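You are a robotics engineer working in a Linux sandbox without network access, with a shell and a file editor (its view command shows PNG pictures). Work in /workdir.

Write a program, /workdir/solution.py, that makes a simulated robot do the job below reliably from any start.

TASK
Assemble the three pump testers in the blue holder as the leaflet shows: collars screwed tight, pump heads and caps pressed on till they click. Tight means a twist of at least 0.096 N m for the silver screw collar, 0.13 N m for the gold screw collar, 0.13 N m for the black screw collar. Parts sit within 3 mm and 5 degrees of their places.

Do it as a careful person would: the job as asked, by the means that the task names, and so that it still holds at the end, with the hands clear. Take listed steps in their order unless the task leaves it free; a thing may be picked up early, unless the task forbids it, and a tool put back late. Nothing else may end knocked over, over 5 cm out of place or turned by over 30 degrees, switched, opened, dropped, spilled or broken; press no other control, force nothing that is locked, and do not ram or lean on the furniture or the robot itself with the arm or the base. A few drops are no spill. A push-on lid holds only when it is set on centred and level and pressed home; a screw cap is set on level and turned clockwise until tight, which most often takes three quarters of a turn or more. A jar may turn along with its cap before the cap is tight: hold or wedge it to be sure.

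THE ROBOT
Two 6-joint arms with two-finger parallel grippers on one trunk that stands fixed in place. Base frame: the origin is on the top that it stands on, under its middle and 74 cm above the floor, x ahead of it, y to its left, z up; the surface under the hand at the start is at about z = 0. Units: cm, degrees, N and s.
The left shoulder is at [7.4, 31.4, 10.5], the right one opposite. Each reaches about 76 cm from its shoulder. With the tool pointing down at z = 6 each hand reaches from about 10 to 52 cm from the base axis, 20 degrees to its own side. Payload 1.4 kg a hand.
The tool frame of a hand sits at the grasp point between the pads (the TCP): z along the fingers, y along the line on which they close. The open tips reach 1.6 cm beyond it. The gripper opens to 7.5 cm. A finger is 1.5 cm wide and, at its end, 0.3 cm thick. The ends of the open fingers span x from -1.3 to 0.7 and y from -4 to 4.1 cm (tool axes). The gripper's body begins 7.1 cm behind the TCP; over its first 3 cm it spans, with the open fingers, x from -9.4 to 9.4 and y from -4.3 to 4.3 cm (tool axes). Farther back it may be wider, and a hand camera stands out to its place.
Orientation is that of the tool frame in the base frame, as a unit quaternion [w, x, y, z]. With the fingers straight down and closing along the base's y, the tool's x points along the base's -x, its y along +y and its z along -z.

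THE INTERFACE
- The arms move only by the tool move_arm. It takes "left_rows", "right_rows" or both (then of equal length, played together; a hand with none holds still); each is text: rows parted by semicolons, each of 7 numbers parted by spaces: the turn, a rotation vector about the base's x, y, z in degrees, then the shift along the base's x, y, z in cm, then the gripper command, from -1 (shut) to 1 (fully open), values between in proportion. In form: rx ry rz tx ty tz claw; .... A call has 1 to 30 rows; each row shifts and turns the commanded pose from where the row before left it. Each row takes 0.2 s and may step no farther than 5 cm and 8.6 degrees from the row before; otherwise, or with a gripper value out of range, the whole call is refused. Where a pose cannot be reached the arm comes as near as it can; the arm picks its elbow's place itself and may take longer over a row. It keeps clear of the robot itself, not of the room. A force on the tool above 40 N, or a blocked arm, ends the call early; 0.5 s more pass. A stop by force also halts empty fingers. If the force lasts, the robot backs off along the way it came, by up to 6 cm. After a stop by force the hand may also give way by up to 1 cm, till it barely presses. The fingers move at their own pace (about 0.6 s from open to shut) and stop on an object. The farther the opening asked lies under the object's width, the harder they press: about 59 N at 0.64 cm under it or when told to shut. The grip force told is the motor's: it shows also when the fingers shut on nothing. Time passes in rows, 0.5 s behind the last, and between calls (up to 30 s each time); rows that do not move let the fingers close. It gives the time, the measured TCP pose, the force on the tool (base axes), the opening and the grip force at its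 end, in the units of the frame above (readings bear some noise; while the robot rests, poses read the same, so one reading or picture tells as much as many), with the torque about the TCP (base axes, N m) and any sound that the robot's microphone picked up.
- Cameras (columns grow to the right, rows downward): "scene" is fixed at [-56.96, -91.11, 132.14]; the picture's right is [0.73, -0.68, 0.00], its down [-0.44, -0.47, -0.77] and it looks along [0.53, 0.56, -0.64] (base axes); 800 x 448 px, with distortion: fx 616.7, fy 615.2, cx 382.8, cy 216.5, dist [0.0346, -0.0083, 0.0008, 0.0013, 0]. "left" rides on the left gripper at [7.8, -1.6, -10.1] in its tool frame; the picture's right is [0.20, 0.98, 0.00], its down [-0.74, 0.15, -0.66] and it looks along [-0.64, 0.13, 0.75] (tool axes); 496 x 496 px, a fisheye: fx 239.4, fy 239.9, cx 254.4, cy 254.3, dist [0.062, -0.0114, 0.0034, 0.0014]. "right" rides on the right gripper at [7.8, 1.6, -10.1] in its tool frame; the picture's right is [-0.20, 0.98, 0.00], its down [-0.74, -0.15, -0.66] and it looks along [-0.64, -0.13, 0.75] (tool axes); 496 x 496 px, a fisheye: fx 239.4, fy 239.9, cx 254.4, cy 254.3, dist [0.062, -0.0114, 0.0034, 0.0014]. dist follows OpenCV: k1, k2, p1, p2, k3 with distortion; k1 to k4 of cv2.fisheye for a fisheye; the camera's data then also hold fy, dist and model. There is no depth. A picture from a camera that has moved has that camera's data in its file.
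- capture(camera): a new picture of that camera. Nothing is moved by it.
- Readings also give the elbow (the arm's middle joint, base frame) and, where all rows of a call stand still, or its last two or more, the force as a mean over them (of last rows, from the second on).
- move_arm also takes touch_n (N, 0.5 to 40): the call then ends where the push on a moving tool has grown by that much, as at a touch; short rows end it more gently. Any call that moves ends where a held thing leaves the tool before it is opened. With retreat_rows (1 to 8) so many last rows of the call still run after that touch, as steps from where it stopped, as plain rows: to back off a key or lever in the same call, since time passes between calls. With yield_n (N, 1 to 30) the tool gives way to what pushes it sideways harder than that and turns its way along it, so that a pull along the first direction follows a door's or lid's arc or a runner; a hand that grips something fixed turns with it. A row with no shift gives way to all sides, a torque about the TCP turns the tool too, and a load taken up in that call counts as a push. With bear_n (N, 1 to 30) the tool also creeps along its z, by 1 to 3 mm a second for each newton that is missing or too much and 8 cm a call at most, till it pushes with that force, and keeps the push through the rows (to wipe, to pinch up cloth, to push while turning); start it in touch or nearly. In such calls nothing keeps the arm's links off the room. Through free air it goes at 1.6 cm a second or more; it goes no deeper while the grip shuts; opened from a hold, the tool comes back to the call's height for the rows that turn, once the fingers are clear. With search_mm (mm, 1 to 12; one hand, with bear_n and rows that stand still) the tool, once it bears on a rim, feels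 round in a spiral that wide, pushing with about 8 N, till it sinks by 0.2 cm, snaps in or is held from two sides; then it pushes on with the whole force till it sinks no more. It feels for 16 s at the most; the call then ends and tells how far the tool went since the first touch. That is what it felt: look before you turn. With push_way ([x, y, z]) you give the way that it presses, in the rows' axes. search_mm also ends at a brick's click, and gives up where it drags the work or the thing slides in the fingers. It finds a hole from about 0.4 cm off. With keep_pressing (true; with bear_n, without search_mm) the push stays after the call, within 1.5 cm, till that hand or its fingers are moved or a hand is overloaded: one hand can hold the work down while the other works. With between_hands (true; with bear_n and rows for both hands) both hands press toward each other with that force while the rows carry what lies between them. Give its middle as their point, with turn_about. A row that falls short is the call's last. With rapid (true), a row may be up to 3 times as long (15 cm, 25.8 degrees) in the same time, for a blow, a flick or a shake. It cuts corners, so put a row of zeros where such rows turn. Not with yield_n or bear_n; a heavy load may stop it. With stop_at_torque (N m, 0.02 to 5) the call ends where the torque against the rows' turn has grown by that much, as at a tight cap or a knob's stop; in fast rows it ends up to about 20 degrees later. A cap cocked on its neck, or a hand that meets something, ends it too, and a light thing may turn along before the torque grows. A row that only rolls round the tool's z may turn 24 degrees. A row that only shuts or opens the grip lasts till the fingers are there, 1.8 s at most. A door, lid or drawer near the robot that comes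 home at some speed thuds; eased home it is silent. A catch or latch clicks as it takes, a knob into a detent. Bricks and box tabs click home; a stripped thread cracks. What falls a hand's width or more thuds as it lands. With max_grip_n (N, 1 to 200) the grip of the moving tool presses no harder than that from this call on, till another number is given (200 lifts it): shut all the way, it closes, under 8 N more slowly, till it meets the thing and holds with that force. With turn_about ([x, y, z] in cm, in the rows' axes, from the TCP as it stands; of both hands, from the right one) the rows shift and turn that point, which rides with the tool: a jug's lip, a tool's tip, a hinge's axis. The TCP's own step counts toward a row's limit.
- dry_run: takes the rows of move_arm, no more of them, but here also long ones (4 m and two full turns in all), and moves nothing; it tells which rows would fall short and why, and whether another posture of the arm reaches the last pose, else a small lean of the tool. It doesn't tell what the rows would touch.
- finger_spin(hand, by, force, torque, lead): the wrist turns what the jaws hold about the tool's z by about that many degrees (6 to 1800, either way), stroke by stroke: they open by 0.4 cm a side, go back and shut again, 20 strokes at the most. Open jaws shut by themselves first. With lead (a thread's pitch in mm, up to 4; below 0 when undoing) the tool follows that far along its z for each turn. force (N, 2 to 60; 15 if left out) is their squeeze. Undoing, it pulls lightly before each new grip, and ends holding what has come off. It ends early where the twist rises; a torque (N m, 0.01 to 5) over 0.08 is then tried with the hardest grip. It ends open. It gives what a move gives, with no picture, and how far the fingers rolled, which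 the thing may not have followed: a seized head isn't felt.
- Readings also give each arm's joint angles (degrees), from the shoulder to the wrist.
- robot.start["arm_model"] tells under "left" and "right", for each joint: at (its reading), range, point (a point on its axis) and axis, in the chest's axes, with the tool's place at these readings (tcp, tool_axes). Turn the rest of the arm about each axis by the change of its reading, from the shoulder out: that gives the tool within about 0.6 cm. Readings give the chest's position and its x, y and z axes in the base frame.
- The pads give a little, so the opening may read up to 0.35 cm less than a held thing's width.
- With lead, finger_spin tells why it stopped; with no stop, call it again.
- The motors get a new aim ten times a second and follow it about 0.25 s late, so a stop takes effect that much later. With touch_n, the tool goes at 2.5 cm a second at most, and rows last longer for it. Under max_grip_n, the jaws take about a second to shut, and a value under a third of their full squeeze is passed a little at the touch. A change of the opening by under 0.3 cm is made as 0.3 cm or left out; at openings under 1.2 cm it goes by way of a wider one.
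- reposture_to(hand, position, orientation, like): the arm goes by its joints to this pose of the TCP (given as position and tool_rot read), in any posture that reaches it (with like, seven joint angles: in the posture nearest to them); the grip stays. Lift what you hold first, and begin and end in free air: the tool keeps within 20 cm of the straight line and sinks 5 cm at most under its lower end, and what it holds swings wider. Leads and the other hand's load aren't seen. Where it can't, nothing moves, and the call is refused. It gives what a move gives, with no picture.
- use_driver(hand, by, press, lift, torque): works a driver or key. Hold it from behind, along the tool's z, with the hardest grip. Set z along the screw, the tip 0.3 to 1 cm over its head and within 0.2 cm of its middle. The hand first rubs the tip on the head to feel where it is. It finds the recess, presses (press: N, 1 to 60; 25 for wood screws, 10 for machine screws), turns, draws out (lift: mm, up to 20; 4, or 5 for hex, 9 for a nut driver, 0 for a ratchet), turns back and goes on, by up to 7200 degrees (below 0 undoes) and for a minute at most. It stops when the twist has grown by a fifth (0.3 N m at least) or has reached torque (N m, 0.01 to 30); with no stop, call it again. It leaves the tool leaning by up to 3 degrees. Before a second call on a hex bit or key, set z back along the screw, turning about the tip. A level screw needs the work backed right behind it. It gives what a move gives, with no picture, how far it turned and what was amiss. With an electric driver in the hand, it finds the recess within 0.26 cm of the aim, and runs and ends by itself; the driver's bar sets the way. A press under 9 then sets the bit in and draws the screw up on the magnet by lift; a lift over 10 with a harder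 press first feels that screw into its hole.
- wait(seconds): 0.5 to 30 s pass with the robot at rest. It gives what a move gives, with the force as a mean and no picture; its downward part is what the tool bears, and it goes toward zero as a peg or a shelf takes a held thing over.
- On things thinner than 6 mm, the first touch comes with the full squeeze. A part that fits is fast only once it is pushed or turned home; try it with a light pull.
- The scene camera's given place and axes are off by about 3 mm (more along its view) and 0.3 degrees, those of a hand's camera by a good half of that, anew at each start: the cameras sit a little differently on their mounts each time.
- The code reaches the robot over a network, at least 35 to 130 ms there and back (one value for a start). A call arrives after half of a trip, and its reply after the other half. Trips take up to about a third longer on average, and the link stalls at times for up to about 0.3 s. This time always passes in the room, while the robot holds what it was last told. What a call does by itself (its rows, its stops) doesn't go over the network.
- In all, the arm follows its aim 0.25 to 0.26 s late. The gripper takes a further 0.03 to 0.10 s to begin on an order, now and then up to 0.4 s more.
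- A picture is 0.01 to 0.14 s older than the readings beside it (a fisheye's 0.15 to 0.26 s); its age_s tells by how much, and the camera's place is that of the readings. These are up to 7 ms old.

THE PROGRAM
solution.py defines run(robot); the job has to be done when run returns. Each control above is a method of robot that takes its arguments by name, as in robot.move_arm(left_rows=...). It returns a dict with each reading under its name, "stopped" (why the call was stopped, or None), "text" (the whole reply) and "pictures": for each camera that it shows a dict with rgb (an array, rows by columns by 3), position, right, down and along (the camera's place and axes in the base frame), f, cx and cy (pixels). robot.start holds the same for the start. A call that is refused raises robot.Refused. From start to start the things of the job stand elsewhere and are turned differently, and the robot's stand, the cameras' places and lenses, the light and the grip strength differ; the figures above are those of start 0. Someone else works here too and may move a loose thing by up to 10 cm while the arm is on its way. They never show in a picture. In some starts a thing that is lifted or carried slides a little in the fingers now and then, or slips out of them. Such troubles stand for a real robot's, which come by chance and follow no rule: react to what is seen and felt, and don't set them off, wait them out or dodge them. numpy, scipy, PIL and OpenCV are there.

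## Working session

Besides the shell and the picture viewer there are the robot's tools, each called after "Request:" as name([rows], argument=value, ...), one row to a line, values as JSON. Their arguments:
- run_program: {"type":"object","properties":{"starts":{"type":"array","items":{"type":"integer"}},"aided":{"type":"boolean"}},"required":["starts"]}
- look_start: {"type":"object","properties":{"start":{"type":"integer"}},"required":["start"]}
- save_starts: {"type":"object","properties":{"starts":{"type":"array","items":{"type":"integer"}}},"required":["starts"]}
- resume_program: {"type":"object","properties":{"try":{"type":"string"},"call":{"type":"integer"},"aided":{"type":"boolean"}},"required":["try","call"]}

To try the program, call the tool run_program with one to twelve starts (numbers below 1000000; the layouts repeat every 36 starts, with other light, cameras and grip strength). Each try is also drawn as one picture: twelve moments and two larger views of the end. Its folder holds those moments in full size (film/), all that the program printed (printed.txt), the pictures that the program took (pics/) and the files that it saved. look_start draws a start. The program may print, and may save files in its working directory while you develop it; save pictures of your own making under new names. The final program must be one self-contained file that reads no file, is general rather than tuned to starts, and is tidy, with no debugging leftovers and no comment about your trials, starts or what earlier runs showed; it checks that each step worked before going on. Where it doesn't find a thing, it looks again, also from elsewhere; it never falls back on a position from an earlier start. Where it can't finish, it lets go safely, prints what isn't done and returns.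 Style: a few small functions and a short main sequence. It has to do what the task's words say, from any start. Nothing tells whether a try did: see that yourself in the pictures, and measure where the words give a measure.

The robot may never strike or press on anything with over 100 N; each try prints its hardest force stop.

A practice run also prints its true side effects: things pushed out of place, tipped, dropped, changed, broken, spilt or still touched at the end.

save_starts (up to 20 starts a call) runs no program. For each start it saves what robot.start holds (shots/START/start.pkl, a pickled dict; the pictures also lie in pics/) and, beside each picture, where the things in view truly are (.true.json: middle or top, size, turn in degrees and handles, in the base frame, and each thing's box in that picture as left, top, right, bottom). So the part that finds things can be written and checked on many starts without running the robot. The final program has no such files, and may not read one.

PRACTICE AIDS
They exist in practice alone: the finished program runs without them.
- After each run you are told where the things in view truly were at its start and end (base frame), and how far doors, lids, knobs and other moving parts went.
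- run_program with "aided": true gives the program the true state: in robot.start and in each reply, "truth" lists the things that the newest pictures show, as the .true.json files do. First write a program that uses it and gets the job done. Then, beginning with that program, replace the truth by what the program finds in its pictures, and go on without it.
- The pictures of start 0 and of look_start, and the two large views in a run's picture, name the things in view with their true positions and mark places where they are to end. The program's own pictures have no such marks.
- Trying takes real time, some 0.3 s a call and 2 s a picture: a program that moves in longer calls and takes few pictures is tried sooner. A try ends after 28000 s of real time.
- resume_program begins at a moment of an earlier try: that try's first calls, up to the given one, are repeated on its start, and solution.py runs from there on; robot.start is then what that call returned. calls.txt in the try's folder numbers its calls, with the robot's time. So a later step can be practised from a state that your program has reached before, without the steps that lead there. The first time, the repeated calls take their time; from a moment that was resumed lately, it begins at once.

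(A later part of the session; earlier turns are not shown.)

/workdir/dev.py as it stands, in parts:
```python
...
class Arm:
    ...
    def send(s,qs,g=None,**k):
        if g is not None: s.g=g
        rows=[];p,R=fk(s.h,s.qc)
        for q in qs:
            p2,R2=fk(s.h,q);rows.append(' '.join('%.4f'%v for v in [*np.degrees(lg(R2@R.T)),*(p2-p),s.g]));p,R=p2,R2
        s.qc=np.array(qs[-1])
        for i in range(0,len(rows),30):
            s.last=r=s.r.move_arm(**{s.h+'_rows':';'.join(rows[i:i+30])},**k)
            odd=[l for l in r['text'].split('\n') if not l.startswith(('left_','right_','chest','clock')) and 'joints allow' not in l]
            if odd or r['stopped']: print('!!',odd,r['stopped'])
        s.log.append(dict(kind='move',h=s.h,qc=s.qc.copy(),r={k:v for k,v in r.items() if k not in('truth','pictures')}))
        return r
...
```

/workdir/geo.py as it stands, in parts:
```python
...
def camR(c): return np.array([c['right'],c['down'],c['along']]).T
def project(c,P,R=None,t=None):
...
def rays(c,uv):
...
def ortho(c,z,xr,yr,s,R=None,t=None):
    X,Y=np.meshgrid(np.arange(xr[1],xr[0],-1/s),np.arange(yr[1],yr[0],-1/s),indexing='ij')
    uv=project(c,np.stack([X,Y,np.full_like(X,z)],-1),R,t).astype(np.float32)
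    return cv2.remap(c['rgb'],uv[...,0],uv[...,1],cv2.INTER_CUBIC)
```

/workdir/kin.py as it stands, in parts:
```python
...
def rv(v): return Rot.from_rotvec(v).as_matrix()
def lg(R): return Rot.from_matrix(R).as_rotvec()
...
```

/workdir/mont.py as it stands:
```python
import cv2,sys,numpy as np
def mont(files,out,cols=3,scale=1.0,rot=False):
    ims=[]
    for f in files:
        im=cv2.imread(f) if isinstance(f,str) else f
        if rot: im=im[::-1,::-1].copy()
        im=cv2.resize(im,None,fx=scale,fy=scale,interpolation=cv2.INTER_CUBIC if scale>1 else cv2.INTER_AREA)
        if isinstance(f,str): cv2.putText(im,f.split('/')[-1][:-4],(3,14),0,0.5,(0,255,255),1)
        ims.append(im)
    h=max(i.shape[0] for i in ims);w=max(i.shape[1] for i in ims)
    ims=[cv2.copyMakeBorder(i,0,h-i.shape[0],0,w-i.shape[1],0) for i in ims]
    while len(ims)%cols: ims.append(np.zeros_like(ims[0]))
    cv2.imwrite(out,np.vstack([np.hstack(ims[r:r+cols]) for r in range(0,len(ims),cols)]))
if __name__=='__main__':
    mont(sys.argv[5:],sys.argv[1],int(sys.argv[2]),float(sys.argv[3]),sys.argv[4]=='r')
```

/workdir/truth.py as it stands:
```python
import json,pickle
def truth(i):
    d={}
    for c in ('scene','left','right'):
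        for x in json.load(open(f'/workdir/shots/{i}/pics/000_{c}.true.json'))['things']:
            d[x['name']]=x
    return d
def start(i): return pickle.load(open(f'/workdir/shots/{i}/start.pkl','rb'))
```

Request:
run_program(starts=[8,17], aided=true)

```text
start 8: the program ran to its end; ended at 188 s after 180 calls; force stops 0; side effects: none; picture: runs/004_start8/film.png
truly, at the start (base frame, cm): serum tester bottle middle [23.7, -30.2, 4.1], turned 106.0 degrees; short dip tube pump middle [38.0, 23.0, 8.5], turned -90.0 degrees; foundation tester bottle middle [24.4, -15.4, 4.6], turned 154.0 degrees; medium dip tube pump middle [38.0, 35.0, 8.0], turned -90.0 degrees; cleanser tester bottle middle [16.4, -46.8, 5.3], turned 94.0 degrees; long dip tube pump middle [38.0, 29.0, 7.3], turned -90.0 degrees; silver screw collar middle [19.0, -36.6, 0.9], turned 144.0 degrees; silver pump head middle [13.8, 33.4, 0.8], turned 65.0 degrees; silver rimmed cap middle [21.6, 14.8, 1.4], turned -132.0 degrees; gold screw collar middle [40.0, -10.9, 0.9], turned 102.0 degrees; gold pump head middle [13.1, 21.5, 0.8], turned 108.0 degrees; gold rimmed cap middle [14.9, 0.9, 1.6], turned -13.0 degrees; black screw collar middle [15.9, -11.7, 0.9], turned -18.0 degrees; black pump head middle [23.4, 32.3, 0.8], turned -111.0 degrees; black rimmed cap middle [31.9, -39.1, 1.8], turned 144.0 degrees; tester leaflet middle [54.1, -23.4, 13.3], turned -90.0 degrees
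truly, at the end (base frame, cm): serum tester bottle middle [23.7, -30.2, 4.1], turned 106.0 degrees; short dip tube pump middle [38.0, 23.0, 8.5], turned -90.0 degrees; foundation tester bottle middle [24.4, -15.4, 4.6], turned 154.0 degrees; medium dip tube pump middle [38.0, 35.0, 8.0], turned -90.0 degrees; cleanser tester bottle middle [16.4, -46.8, 5.3], turned 94.0 degrees; long dip tube pump middle [38.0, 29.0, 7.3], turned -90.0 degrees; silver screw collar middle [19.0, -36.6, 0.9], turned 144.0 degrees; silver pump head middle [13.8, 33.4, 0.8], turned 65.0 degrees; silver rimmed cap middle [21.6, 14.8, 1.4], turned -132.0 degrees; gold screw collar middle [40.0, -10.9, 0.9], turned 102.0 degrees; gold pump head middle [13.1, 21.5, 0.8], turned 108.0 degrees; gold rimmed cap middle [14.9, 0.9, 1.6], turned -13.0 degrees; black screw collar middle [15.9, -11.7, 0.9], turned -18.0 degrees; black pump head middle [23.4, 32.3, 0.8], turned -111.0 degrees; black rimmed cap middle [31.9, -39.1, 1.8], turned 144.0 degrees; carton leaflet middle [50.6, 21.0, 13.3], turned 90.0 degrees

start 17: the program ran to its end; ended at 183 s after 180 calls; force stops 0; side effects: none; picture: runs/004_start17/film.png
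truly, at the start (base frame, cm): serum tester bottle middle [19.9, -22.6, 4.1], turned 12.0 degrees; short dip tube pump middle [38.0, 23.0, 8.5], turned -90.0 degrees; foundation tester bottle middle [39.4, -8.6, 4.6], turned -149.0 degrees; medium dip tube pump middle [38.0, 35.0, 8.0], turned -90.0 degrees; cleanser tester bottle middle [27.7, -21.7, 5.3], turned -37.0 degrees; long dip tube pump middle [38.0, 29.0, 7.3], turned -90.0 degrees; silver screw collar middle [20.9, -44.1, 0.9], turned 148.0 degrees; silver pump head middle [13.3, 0.7, 0.8], turned 92.0 degrees; silver rimmed cap middle [10.5, 9.2, 1.4], turned -15.0 degrees; gold screw collar middle [17.6, -3.9, 0.9], turned -85.0 degrees; gold pump head middle [29.8, 21.4, 0.8], turned 117.0 degrees; gold rimmed cap middle [19.5, 31.0, 1.6], turned 8.0 degrees; black screw collar middle [29.2, -28.0, 0.9], turned -9.0 degrees; black pump head middle [31.8, 17.5, 0.8], turned -76.0 degrees; black rimmed cap middle [19.7, 3.3, 1.8], turned -38.0 degrees; tester leaflet middle [54.5, -28.7, 13.3], turned -88.0 degrees
truly, at the end (base frame, cm): serum tester bottle middle [19.9, -22.6, 4.1], turned 12.0 degrees; short dip tube pump middle [38.0, 23.0, 8.5], turned -90.0 degrees; foundation tester bottle middle [39.4, -8.6, 4.6], turned -149.0 degrees; medium dip tube pump middle [38.0, 35.0, 8.0], turned -90.0 degrees; cleanser tester bottle middle [27.7, -21.7, 5.3], turned -37.0 degrees; long dip tube pump middle [38.0, 29.0, 7.3], turned -90.0 degrees; silver screw collar middle [20.9, -44.1, 0.9], turned 148.0 degrees; silver pump head middle [13.3, 0.7, 0.8], turned 92.0 degrees; silver rimmed cap middle [10.5, 9.2, 1.4], turned -15.0 degrees; gold screw collar middle [17.6, -3.9, 0.9], turned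 -85.0 degrees; gold pump head middle [29.8, 21.4, 0.8], turned 117.0 degrees; gold rimmed cap middle [19.5, 31.0, 1.6], turned 8.0 degrees; black screw collar middle [29.2, -28.0, 0.9], turned -9.0 degrees; black pump head middle [31.8, 17.5, 0.8], turned -76.0 degrees; black rimmed cap middle [19.7, 3.3, 1.8], turned -38.0 degrees; carton leaflet middle [50.6, 21.0, 13.3], turned 90.0 degrees
```

```bash
ls /workdir/runs
```

```text
003_start0
004_start17
004_start8
```

```bash
cd /workdir; cat runs/004_start*/printed.txt | cut -c1-250 | sort | uniq -c | head; cat > t4.py <<'E'
from dev import *
from mont import mont
L=pickle.load(open('runs/004_start8/log.pkl','rb'))
pics=[e for e in L if e['kind']=='pic'];print(len(pics))
br=lambda im:(255*(im[::-1,::-1,::-1]/255)**0.75).astype(np.uint8)
mont([br(pics[i]['c']['rgb']) for i in (48,49,50,51,52,53)],'v/a.png',3,1.33)
mont([br(pics[i]['c']['rgb'])[200:496,120:400] for i in (54,56,58,60)]+[br(pics[i]['c']['rgb'])[50:346,110:390] for i in (55,59)],'v/b.png',3,2)
E
python3 t4.py
```

```text
62
```

View /workdir/v/a.png

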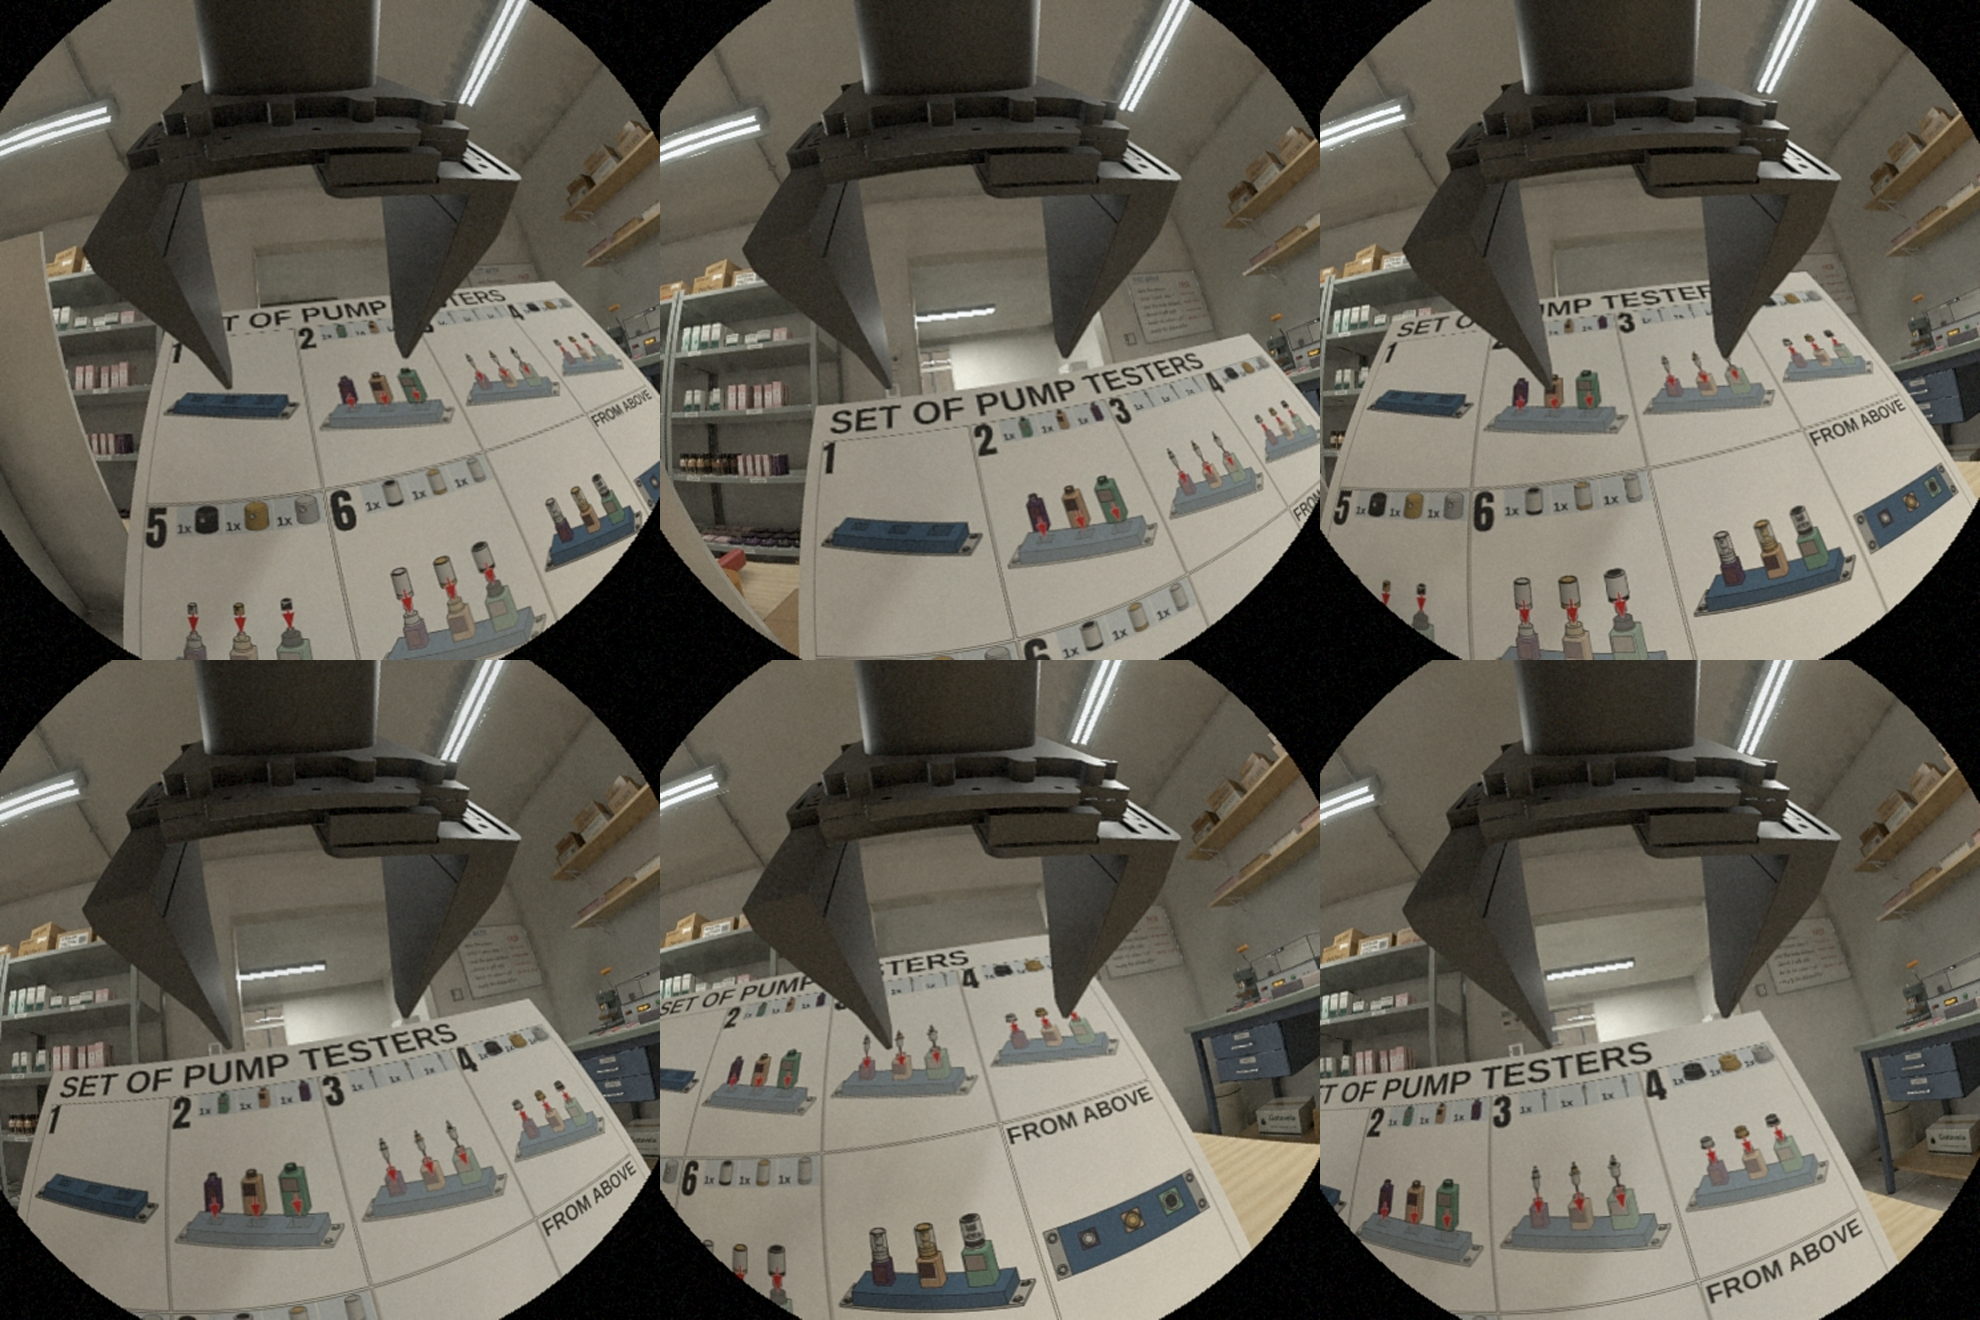

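View /workdir/v/b.png

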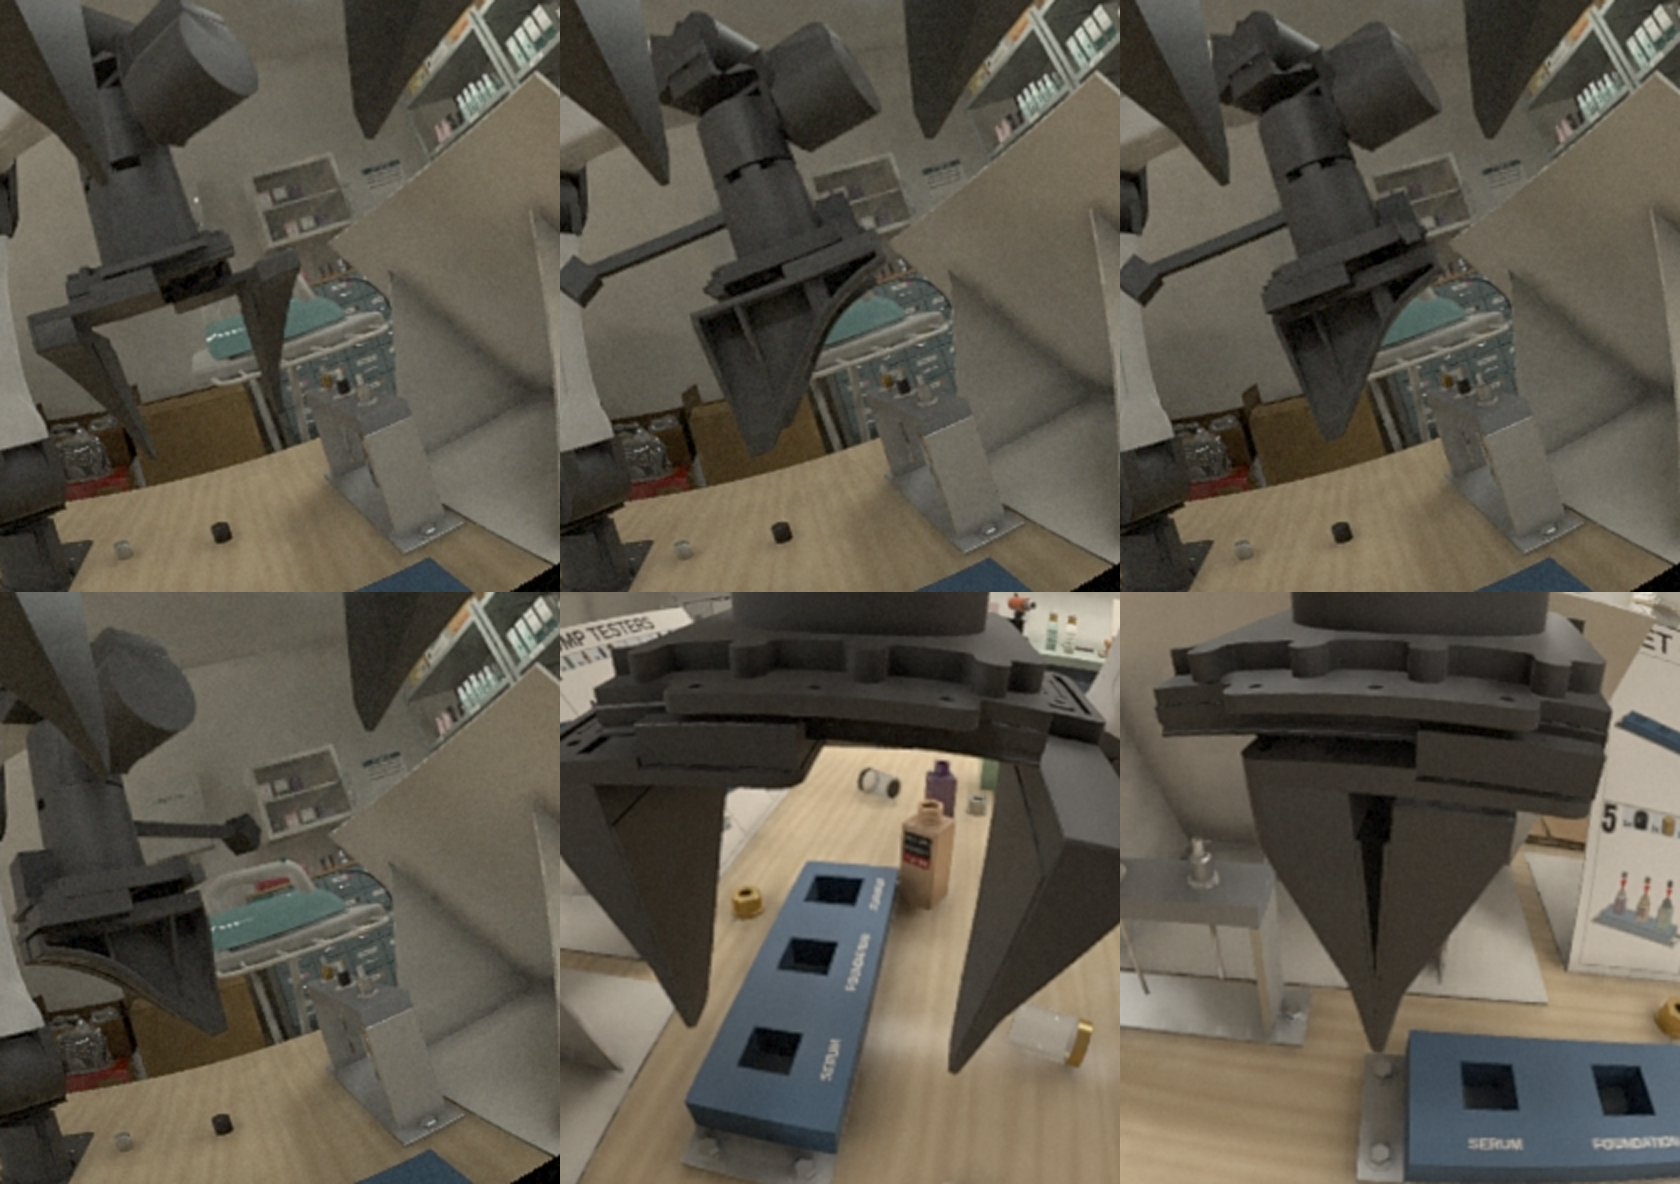

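```bash
cd /workdir; cat > t4.py <<'E'
from dev import *
from mont import mont
L=pickle.load(open('runs/004_start8/log.pkl','rb'))
pics=[e for e in L if e['kind']=='pic']
br=lambda im:(255*(im[::-1,::-1,::-1]/255)**0.75).astype(np.uint8)
g=lambda i,x,y:br(pics[i]['c']['rgb'])[y:y+110,x:x+150]
mont([g(52,120,386),g(52,270,370),g(48,90,386),g(53,110,350)],'v/a.png',2,5)
E
python3 t4.py
```

```text
(no output)
```

View /workdir/v/a.png

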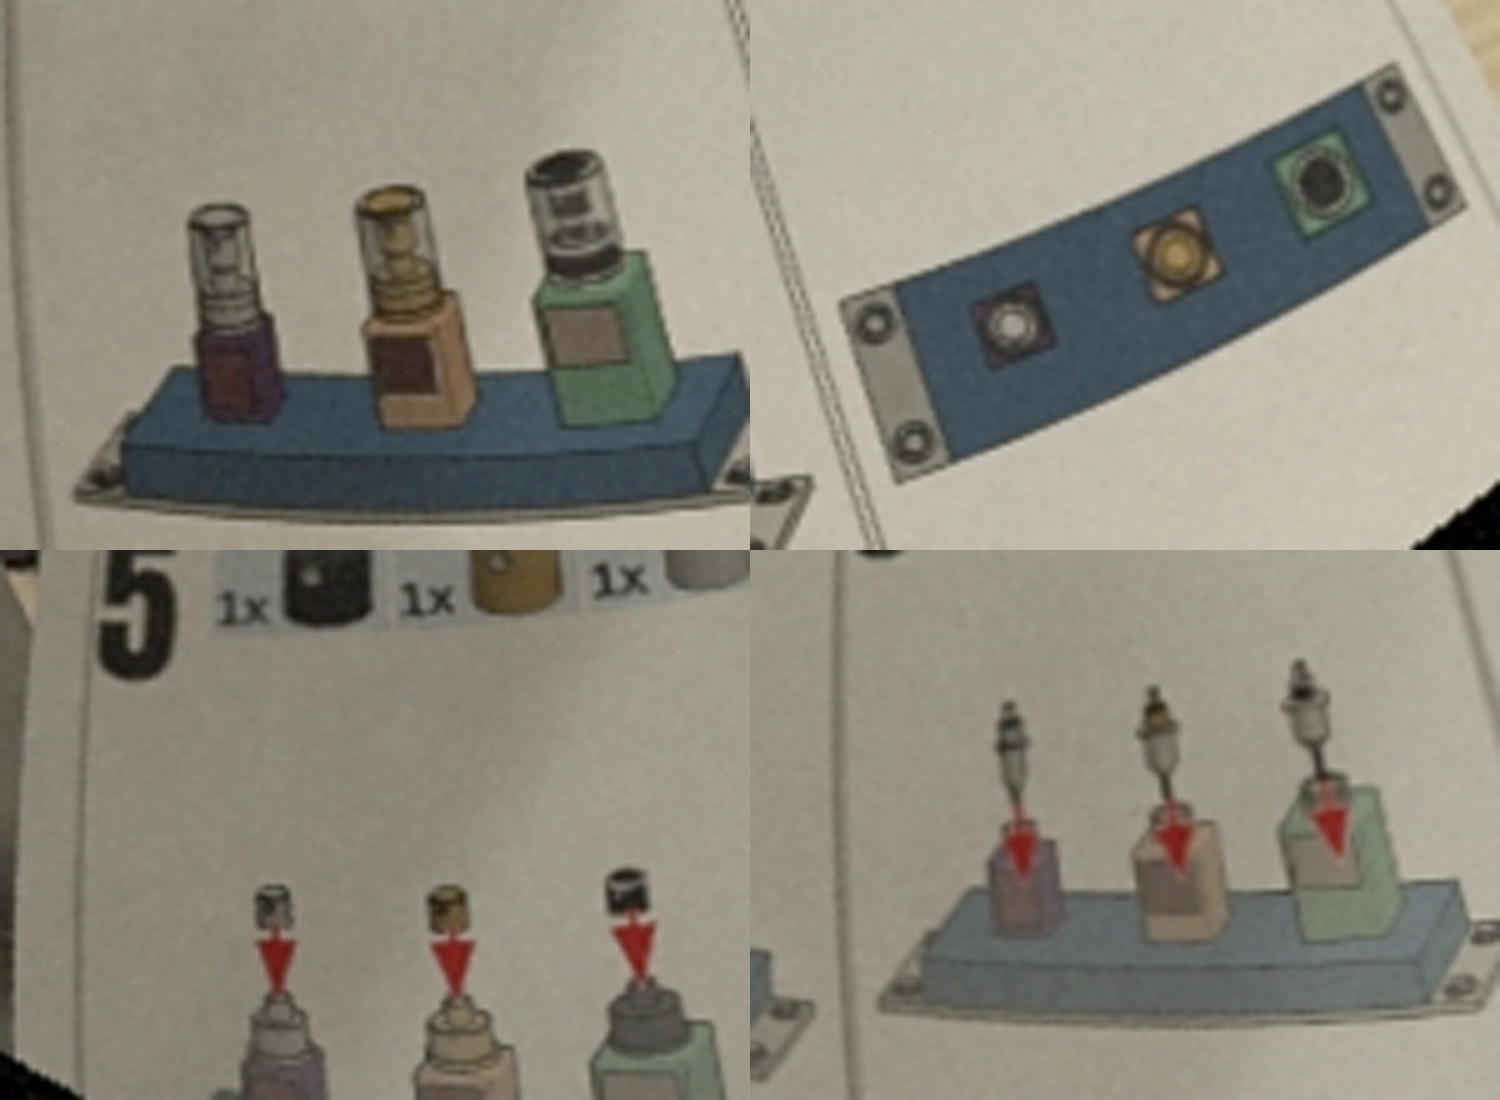

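```bash
cd /workdir; cat > t5.py <<'E'
from truth import *
from geo import *
from mont import mont
def off(i):
    d=truth(i);return np.array(d['medium dip tube pump']['centre'])-[38,55,8]
out=[]
for z in (2.4,2.8,3.2):
    st=[]
    for i in range(36):
        c=start(i)['pictures']['scene'];o=off(i)
        im=ortho(c,z,(24+o[0],38+o[0]),(2+o[1],40+o[1]),20).astype(float)
        st.append(im/np.median(im))
    m=np.median(st,0);m=np.clip(m*110,0,255).astype(np.uint8)[...,::-1].copy()
    for k in range(0,39,2): cv2.line(m,(k*20,0),(k*20,6),(0,255,255));cv2.putText(m,str(40-k),(k*20,18),0,.35,(0,255,255))
    for k in range(0,15,2): cv2.line(m,(0,k*20),(6,k*20),(0,255,255));cv2.putText(m,str(38-k),(8,k*20+4),0,.35,(0,255,255))
    out.append(m)
mont(out,'v/a.png',1,1.3)
E
python3 t5.py
```

```text
(no output)
```

View /workdir/v/a.png

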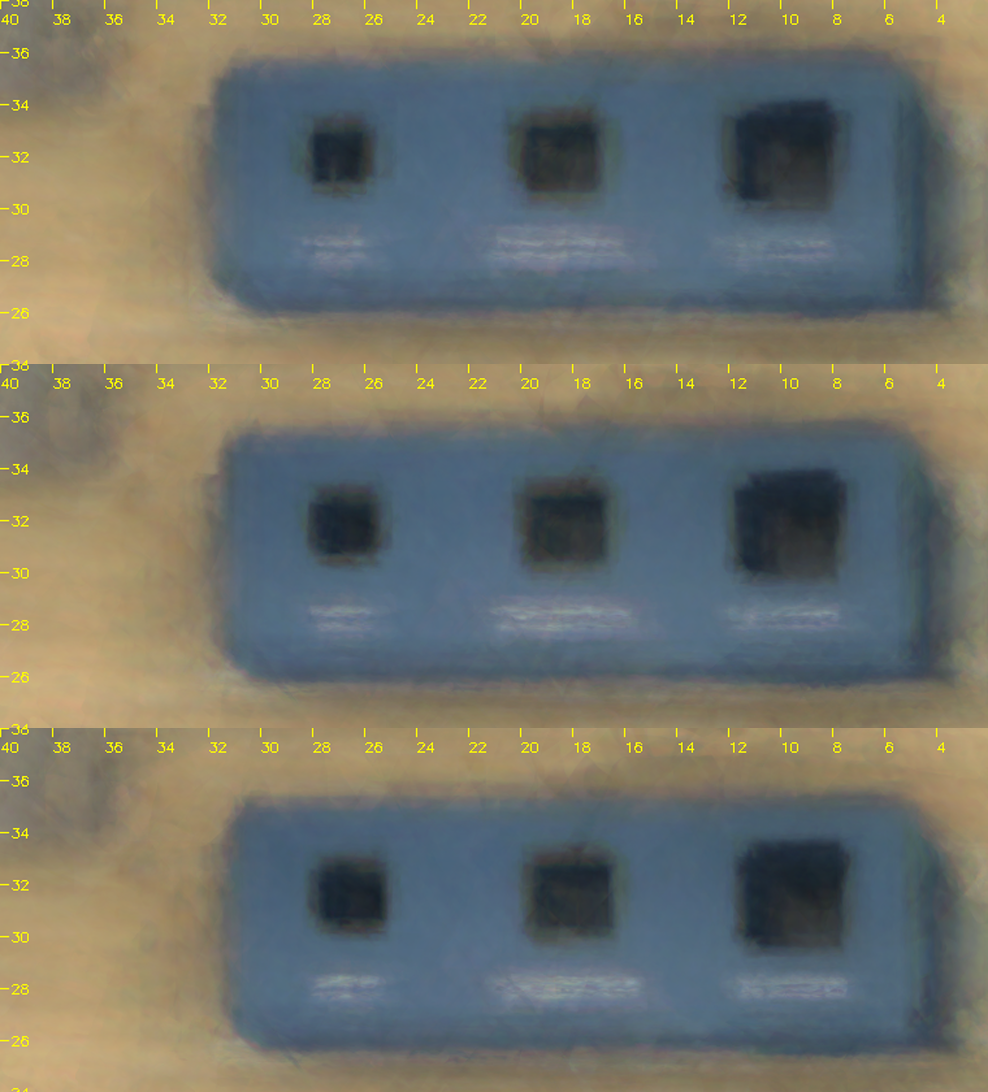

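```bash
cd /workdir; cat > hold.py <<'E'
from dev import *
from scipy.optimize import least_squares
from scipy.ndimage import map_coordinates
# dims: xmin,xmax,ymin,ymax,top, s0,s1,s2, y1 (mid pocket), base
D0=np.array([-4.7,3.9,-13.25,13.25,3.3,3.2,3.7,4.4,0,0.3])
def rect(x0,x1,y0,y1,z,n,m,inward):
    C=np.array([[x0,y0,z],[x1,y0,z],[x1,y1,z],[x0,y1,z]],float);X=[];N=[]
    for k in range(4):
        a,b=C[k],C[(k+1)%4];s=np.linspace(0.1,0.9,(n,m)[k%2]) if (n,m)[k%2]<12 else np.linspace(0.03,0.97,(n,m)[k%2]);t=(b-a)/np.linalg.norm(b-a)
        X+=list(a+s[:,None]*(b-a));N+=[np.r_[t,inward*np.cross([0,0,1],t)]]*len(s)
    return np.c_[X,N]
def model(D):
    M=[rect(*D[:5],14,40,1)]
    for y,s in zip((8.5,D[8],-8.5),D[5:8]): M.append(rect(-s/2,s/2,y-s/2,y+s/2,D[4],7,7,-1))
    return np.vstack(M)
def sample(img,uv): return cv2.remap(img,uv[...,0].astype(np.float32),uv[...,1].astype(np.float32),cv2.INTER_CUBIC,borderMode=cv2.BORDER_CONSTANT)
def blue(rgb):
    f=rgb.astype(np.float32)+6;return (f[...,2]-f[...,0])/(f[...,2]+f[...,0])
def normals(c,M,R,t):
    u=project(c,M[:,:3],R,t);d=project(c,M[:,:3]+0.01*M[:,3:6],R,t)-u
    n=np.c_[-d[:,1],d[:,0]];n/=np.linalg.norm(n,axis=1,keepdims=True)
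    n*=np.sign(((project(c,M[:,:3]+0.01*M[:,6:9],R,t)-u)*n).sum(1))[:,None]
    return u,n
def coarse(c,o,R,t):
    B=cv2.GaussianBlur(blue(c['rgb']),(0,0),1)>0.1
    n,lab,st,_=cv2.connectedComponentsWithStats(B.astype(np.uint8))
    u=project(c,o+[0,0,3],R,t);k=1+np.argmax(st[1:,4]/(1+(np.linalg.norm(_[1:]-u,axis=1)/50)**2))
    ct=max(cv2.findContours((lab==k).astype(np.uint8),cv2.RETR_EXTERNAL,cv2.CHAIN_APPROX_NONE)[0],key=len)[::3,0]
    v=rays(c,ct);D=D0
    K=o+np.array([[x,y,z] for x in D[:2] for y in D[2:4] for z in (D[9],D[4])])
    def res(x):
        Rr=R@rv(x[:3]);k=(K-t-x[3:])@Rr;k/=np.linalg.norm(k,axis=1,keepdims=True);m=k.mean(0)
        b=np.linalg.svd(m[None])[2][1:];p=(k@b.T)/(k@m)[:,None]
        idx=cv2.convexHull(p.astype(np.float32),returnPoints=False)[:,0];N=np.cross(k[idx],k[np.roll(idx,1)]);N/=np.linalg.norm(N,axis=1,keepdims=True);N*=np.sign(N@m)[:,None]
        return np.r_[(v@N.T).min(1)*240,x[:3]/0.05,x[3:]/1.5]
    x=np.zeros(6)
    for f in (20,1.5): x=least_squares(res,x,loss='cauchy',f_scale=f,x_scale=[.01]*3+[.3]*3).x
    return R@rv(x[:3]),t+x[3:]
def measure(c,M,R,t,w):
    u,n=normals(c,M,R,t);s=np.arange(-w-2,w+2.01,0.25);img=c['rgb'].astype(np.float32)
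    tg=np.c_[-n[:,1],n[:,0]]
    P=np.mean([sample(img,(u+k*tg)[:,None]+s[None,:,None]*n[:,None]) for k in (-1,0,1)],0)
    top=np.median(P[:,-8:],1);d=np.linalg.norm(P-top[:,None],axis=2)
    g=(d[:,:-6]-d[:,6:])[:,5:-5];ss=s[8:-8];k=np.clip(g.argmax(1),1,len(ss)-2);i=np.arange(len(k))
    a,b,e=g[i,k-1],g[i,k],g[i,k+1];off=ss[k]+0.25*np.clip(0.5*(a-e)/(a-2*b+e-1e-6),-1,1)
    ok=(b>5)&(blue(top)>0.1)&(np.abs(off)<w-0.3)
    return u+off[:,None]*n,n,ok
def refine(c,o,D,R,t,ws=(5,3,2.5)):
    M=model(D);M[:,:3]+=o
    for w in ws:
        m,n,ok=measure(c,M,R,t,w)
        f=lambda x:((project(c,M[ok,:3],R@rv(x[:3]),t+x[3:])-m[ok])*n[ok]).sum(1)
        r=least_squares(f,np.zeros(6),loss='cauchy',f_scale=w/6,x_scale=[.01]*3+[.3]*3);R,t=R@rv(r.x[:3]),t+r.x[3:]
    return R,t,m,n,ok,r.fun
if __name__=='__main__':
    from mont import mont
    o=np.array([31.4,-2,0]);V=[]
    for run in ('004_start8','004_start17'):
        pics=[e for e in pickle.load(open(f'runs/{run}/log.pkl','rb')) if e['kind']=='pic'][:48]
        for e in pics:
            c=e['c'];e['R'],e['t']=coarse(c,o,camR(c),c['position']);e['run']=run;V.append(e)
    D=D0.copy()
    for it in range(4):
        for e in V: e['R'],e['t'],e['m'],e['n'],e['ok'],e['res']=refine(e['c'],o,D,e['R'],e['t'],(5,3,2.5) if it<2 else (2.5,))
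        H=np.zeros((10,10));g=np.zeros(10)
        for e in V:
            ok=e['ok'];f=lambda x:((project(e['c'],model(D+x[6:])[ok,:3]+o,e['R']@rv(x[:3]),e['t']+x[3:6])-e['m'][ok])*e['n'][ok]).sum(1)
            r=f(np.zeros(16));J=np.array([(f(1e-4*v)-r)/1e-4 for v in np.eye(16)]).T;w=1/np.sqrt(1+(r/0.5)**2);J*=w[:,None];r=r*w
            Q=np.linalg.qr(J[:,:6])[0];A=J[:,6:]-Q@(Q.T@J[:,6:]);H+=A.T@A;g+=A.T@r
        D-=np.linalg.solve(H+np.eye(10)*1,g);print(D,np.median([np.median(abs(e['res'])) for e in V]))
    ims=[]
    for e in V:
        c=e['c'];print(e['run'],e['h'],e['ok'].sum(),round(np.median(abs(e['res'])),2),np.degrees(lg(e['R']@camR(c).T)).round(2),(e['t']-c['position']).round(2)) if len(ims)%4==0 else 0
        im=cv2.resize(c['rgb'][:260,:,::-1],None,fx=2,fy=2,interpolation=cv2.INTER_CUBIC)
        for u,k in zip(project(c,model(D)[:,:3]+o,e['R'],e['t']),e['ok']): cv2.circle(im,tuple((u*2+.5).round().astype(int)),1,(0,255,0) if k else (0,0,255),-1)
        ims.append(im)
    mont(ims[0:96:24],'v/a.png',2,1)
    for e in V: e['c']=dict(e['c'],rgb=None)
    pickle.dump(V,open('poses.pkl','wb'))
E
time python3 hold.py
```

```text
[ -4.819   3.709 -13.075  13.097   3.3     3.113   3.603   4.305  -0.007   0.3  ] 0.24471308403373054
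[ -4.861   3.668 -13.02   13.042   3.3     3.085   3.582   4.287  -0.005   0.3  ] 0.16358030681755067
[ -4.868   3.661 -13.008  13.03    3.3     3.081   3.578   4.283  -0.005   0.3  ] 0.10799672039653167
[ -4.87    3.66  -13.005  13.026   3.3     3.08    3.577   4.282  -0.005   0.3  ] 0.1080600186842259
004_start8 left 188 0.08 [0.33 1.92 0.73] [-0.39  0.08  0.21]
004_start8 left 190 0.11 [0.5  1.92 0.82] [-0.38  0.1   0.36]
004_start8 left 188 0.08 [-0.16  2.31  0.29] [-0.36  0.06  0.14]
004_start8 left 135 0.19 [  1.4  -14.14   1.09] [-9.21 -0.27 -6.37]
004_start8 left 127 0.2 [  2.   -16.95   1.16] [-8.04  0.19 -5.07]
004_start8 left 182 0.09 [0.1  2.64 0.36] [-0.34  0.38 -0.63]
004_start8 right 188 0.13 [-2.55  3.56 -0.92] [ 0.   -0.06  0.34]
004_start8 right 177 0.08 [-4.18 -0.58 -0.77] [ 0.88 -1.02 -0.11]
004_start8 right 181 0.07 [-1.02  3.78 -1.47] [ 0.73  0.12 -0.49]
004_start8 right 133 0.17 [ -3.77 -14.79  -1.73] [-7.97 -0.85 -7.27]
004_start8 right 188 0.17 [-1.68  4.16 -1.55] [-0.05 -0.14 -0.58]
004_start8 left 128 0.28 [  2.99 -12.27   2.88] [-6.03 -0.5  -2.86]
004_start17 left 167 0.11 [ 2.51 -0.43 -0.29] [-0.26  0.13 -0.13]
004_start17 left 192 0.13 [ 2.37 -0.67 -0.68] [-0.29  0.03 -0.09]
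004_start17 left 168 0.13 [ 2.16 -0.08  0.33] [-0.27 -0.05 -0.38]
004_start17 left 173 0.12 [ 2.69  0.38 -0.32] [ 0.02 -0.22 -0.59]
004_start17 left 166 0.14 [ 3.12 -1.02 -0.67] [-0.23 -0.03 -0.49]
004_start17 left 191 0.11 [ 1.98 -0.13  0.3 ] [-0.09  0.09  0.05]
004_start17 right 190 0.14 [ 2.41 -0.78  0.04] [-0.75 -0.31 -0.47]
004_start17 right 187 0.08 [2.04 0.78 0.13] [-1.29  0.2   0.04]
004_start17 right 187 0.07 [ 1.68 -1.42  0.29] [-1.26 -0.29  0.51]
004_start17 right 191 0.08 [2.19 0.07 0.14] [-1.21  0.08  0.78]
004_start17 right 110 0.13 [ 1.62 -1.13  0.16] [ -3.36 -10.2    3.87]
004_start17 left 169 0.1 [ 2.79 -1.02  0.01] [-0.11  0.27 -0.11]
real	0m12.468s
user	0m12.445s
sys	0m0.366s
```

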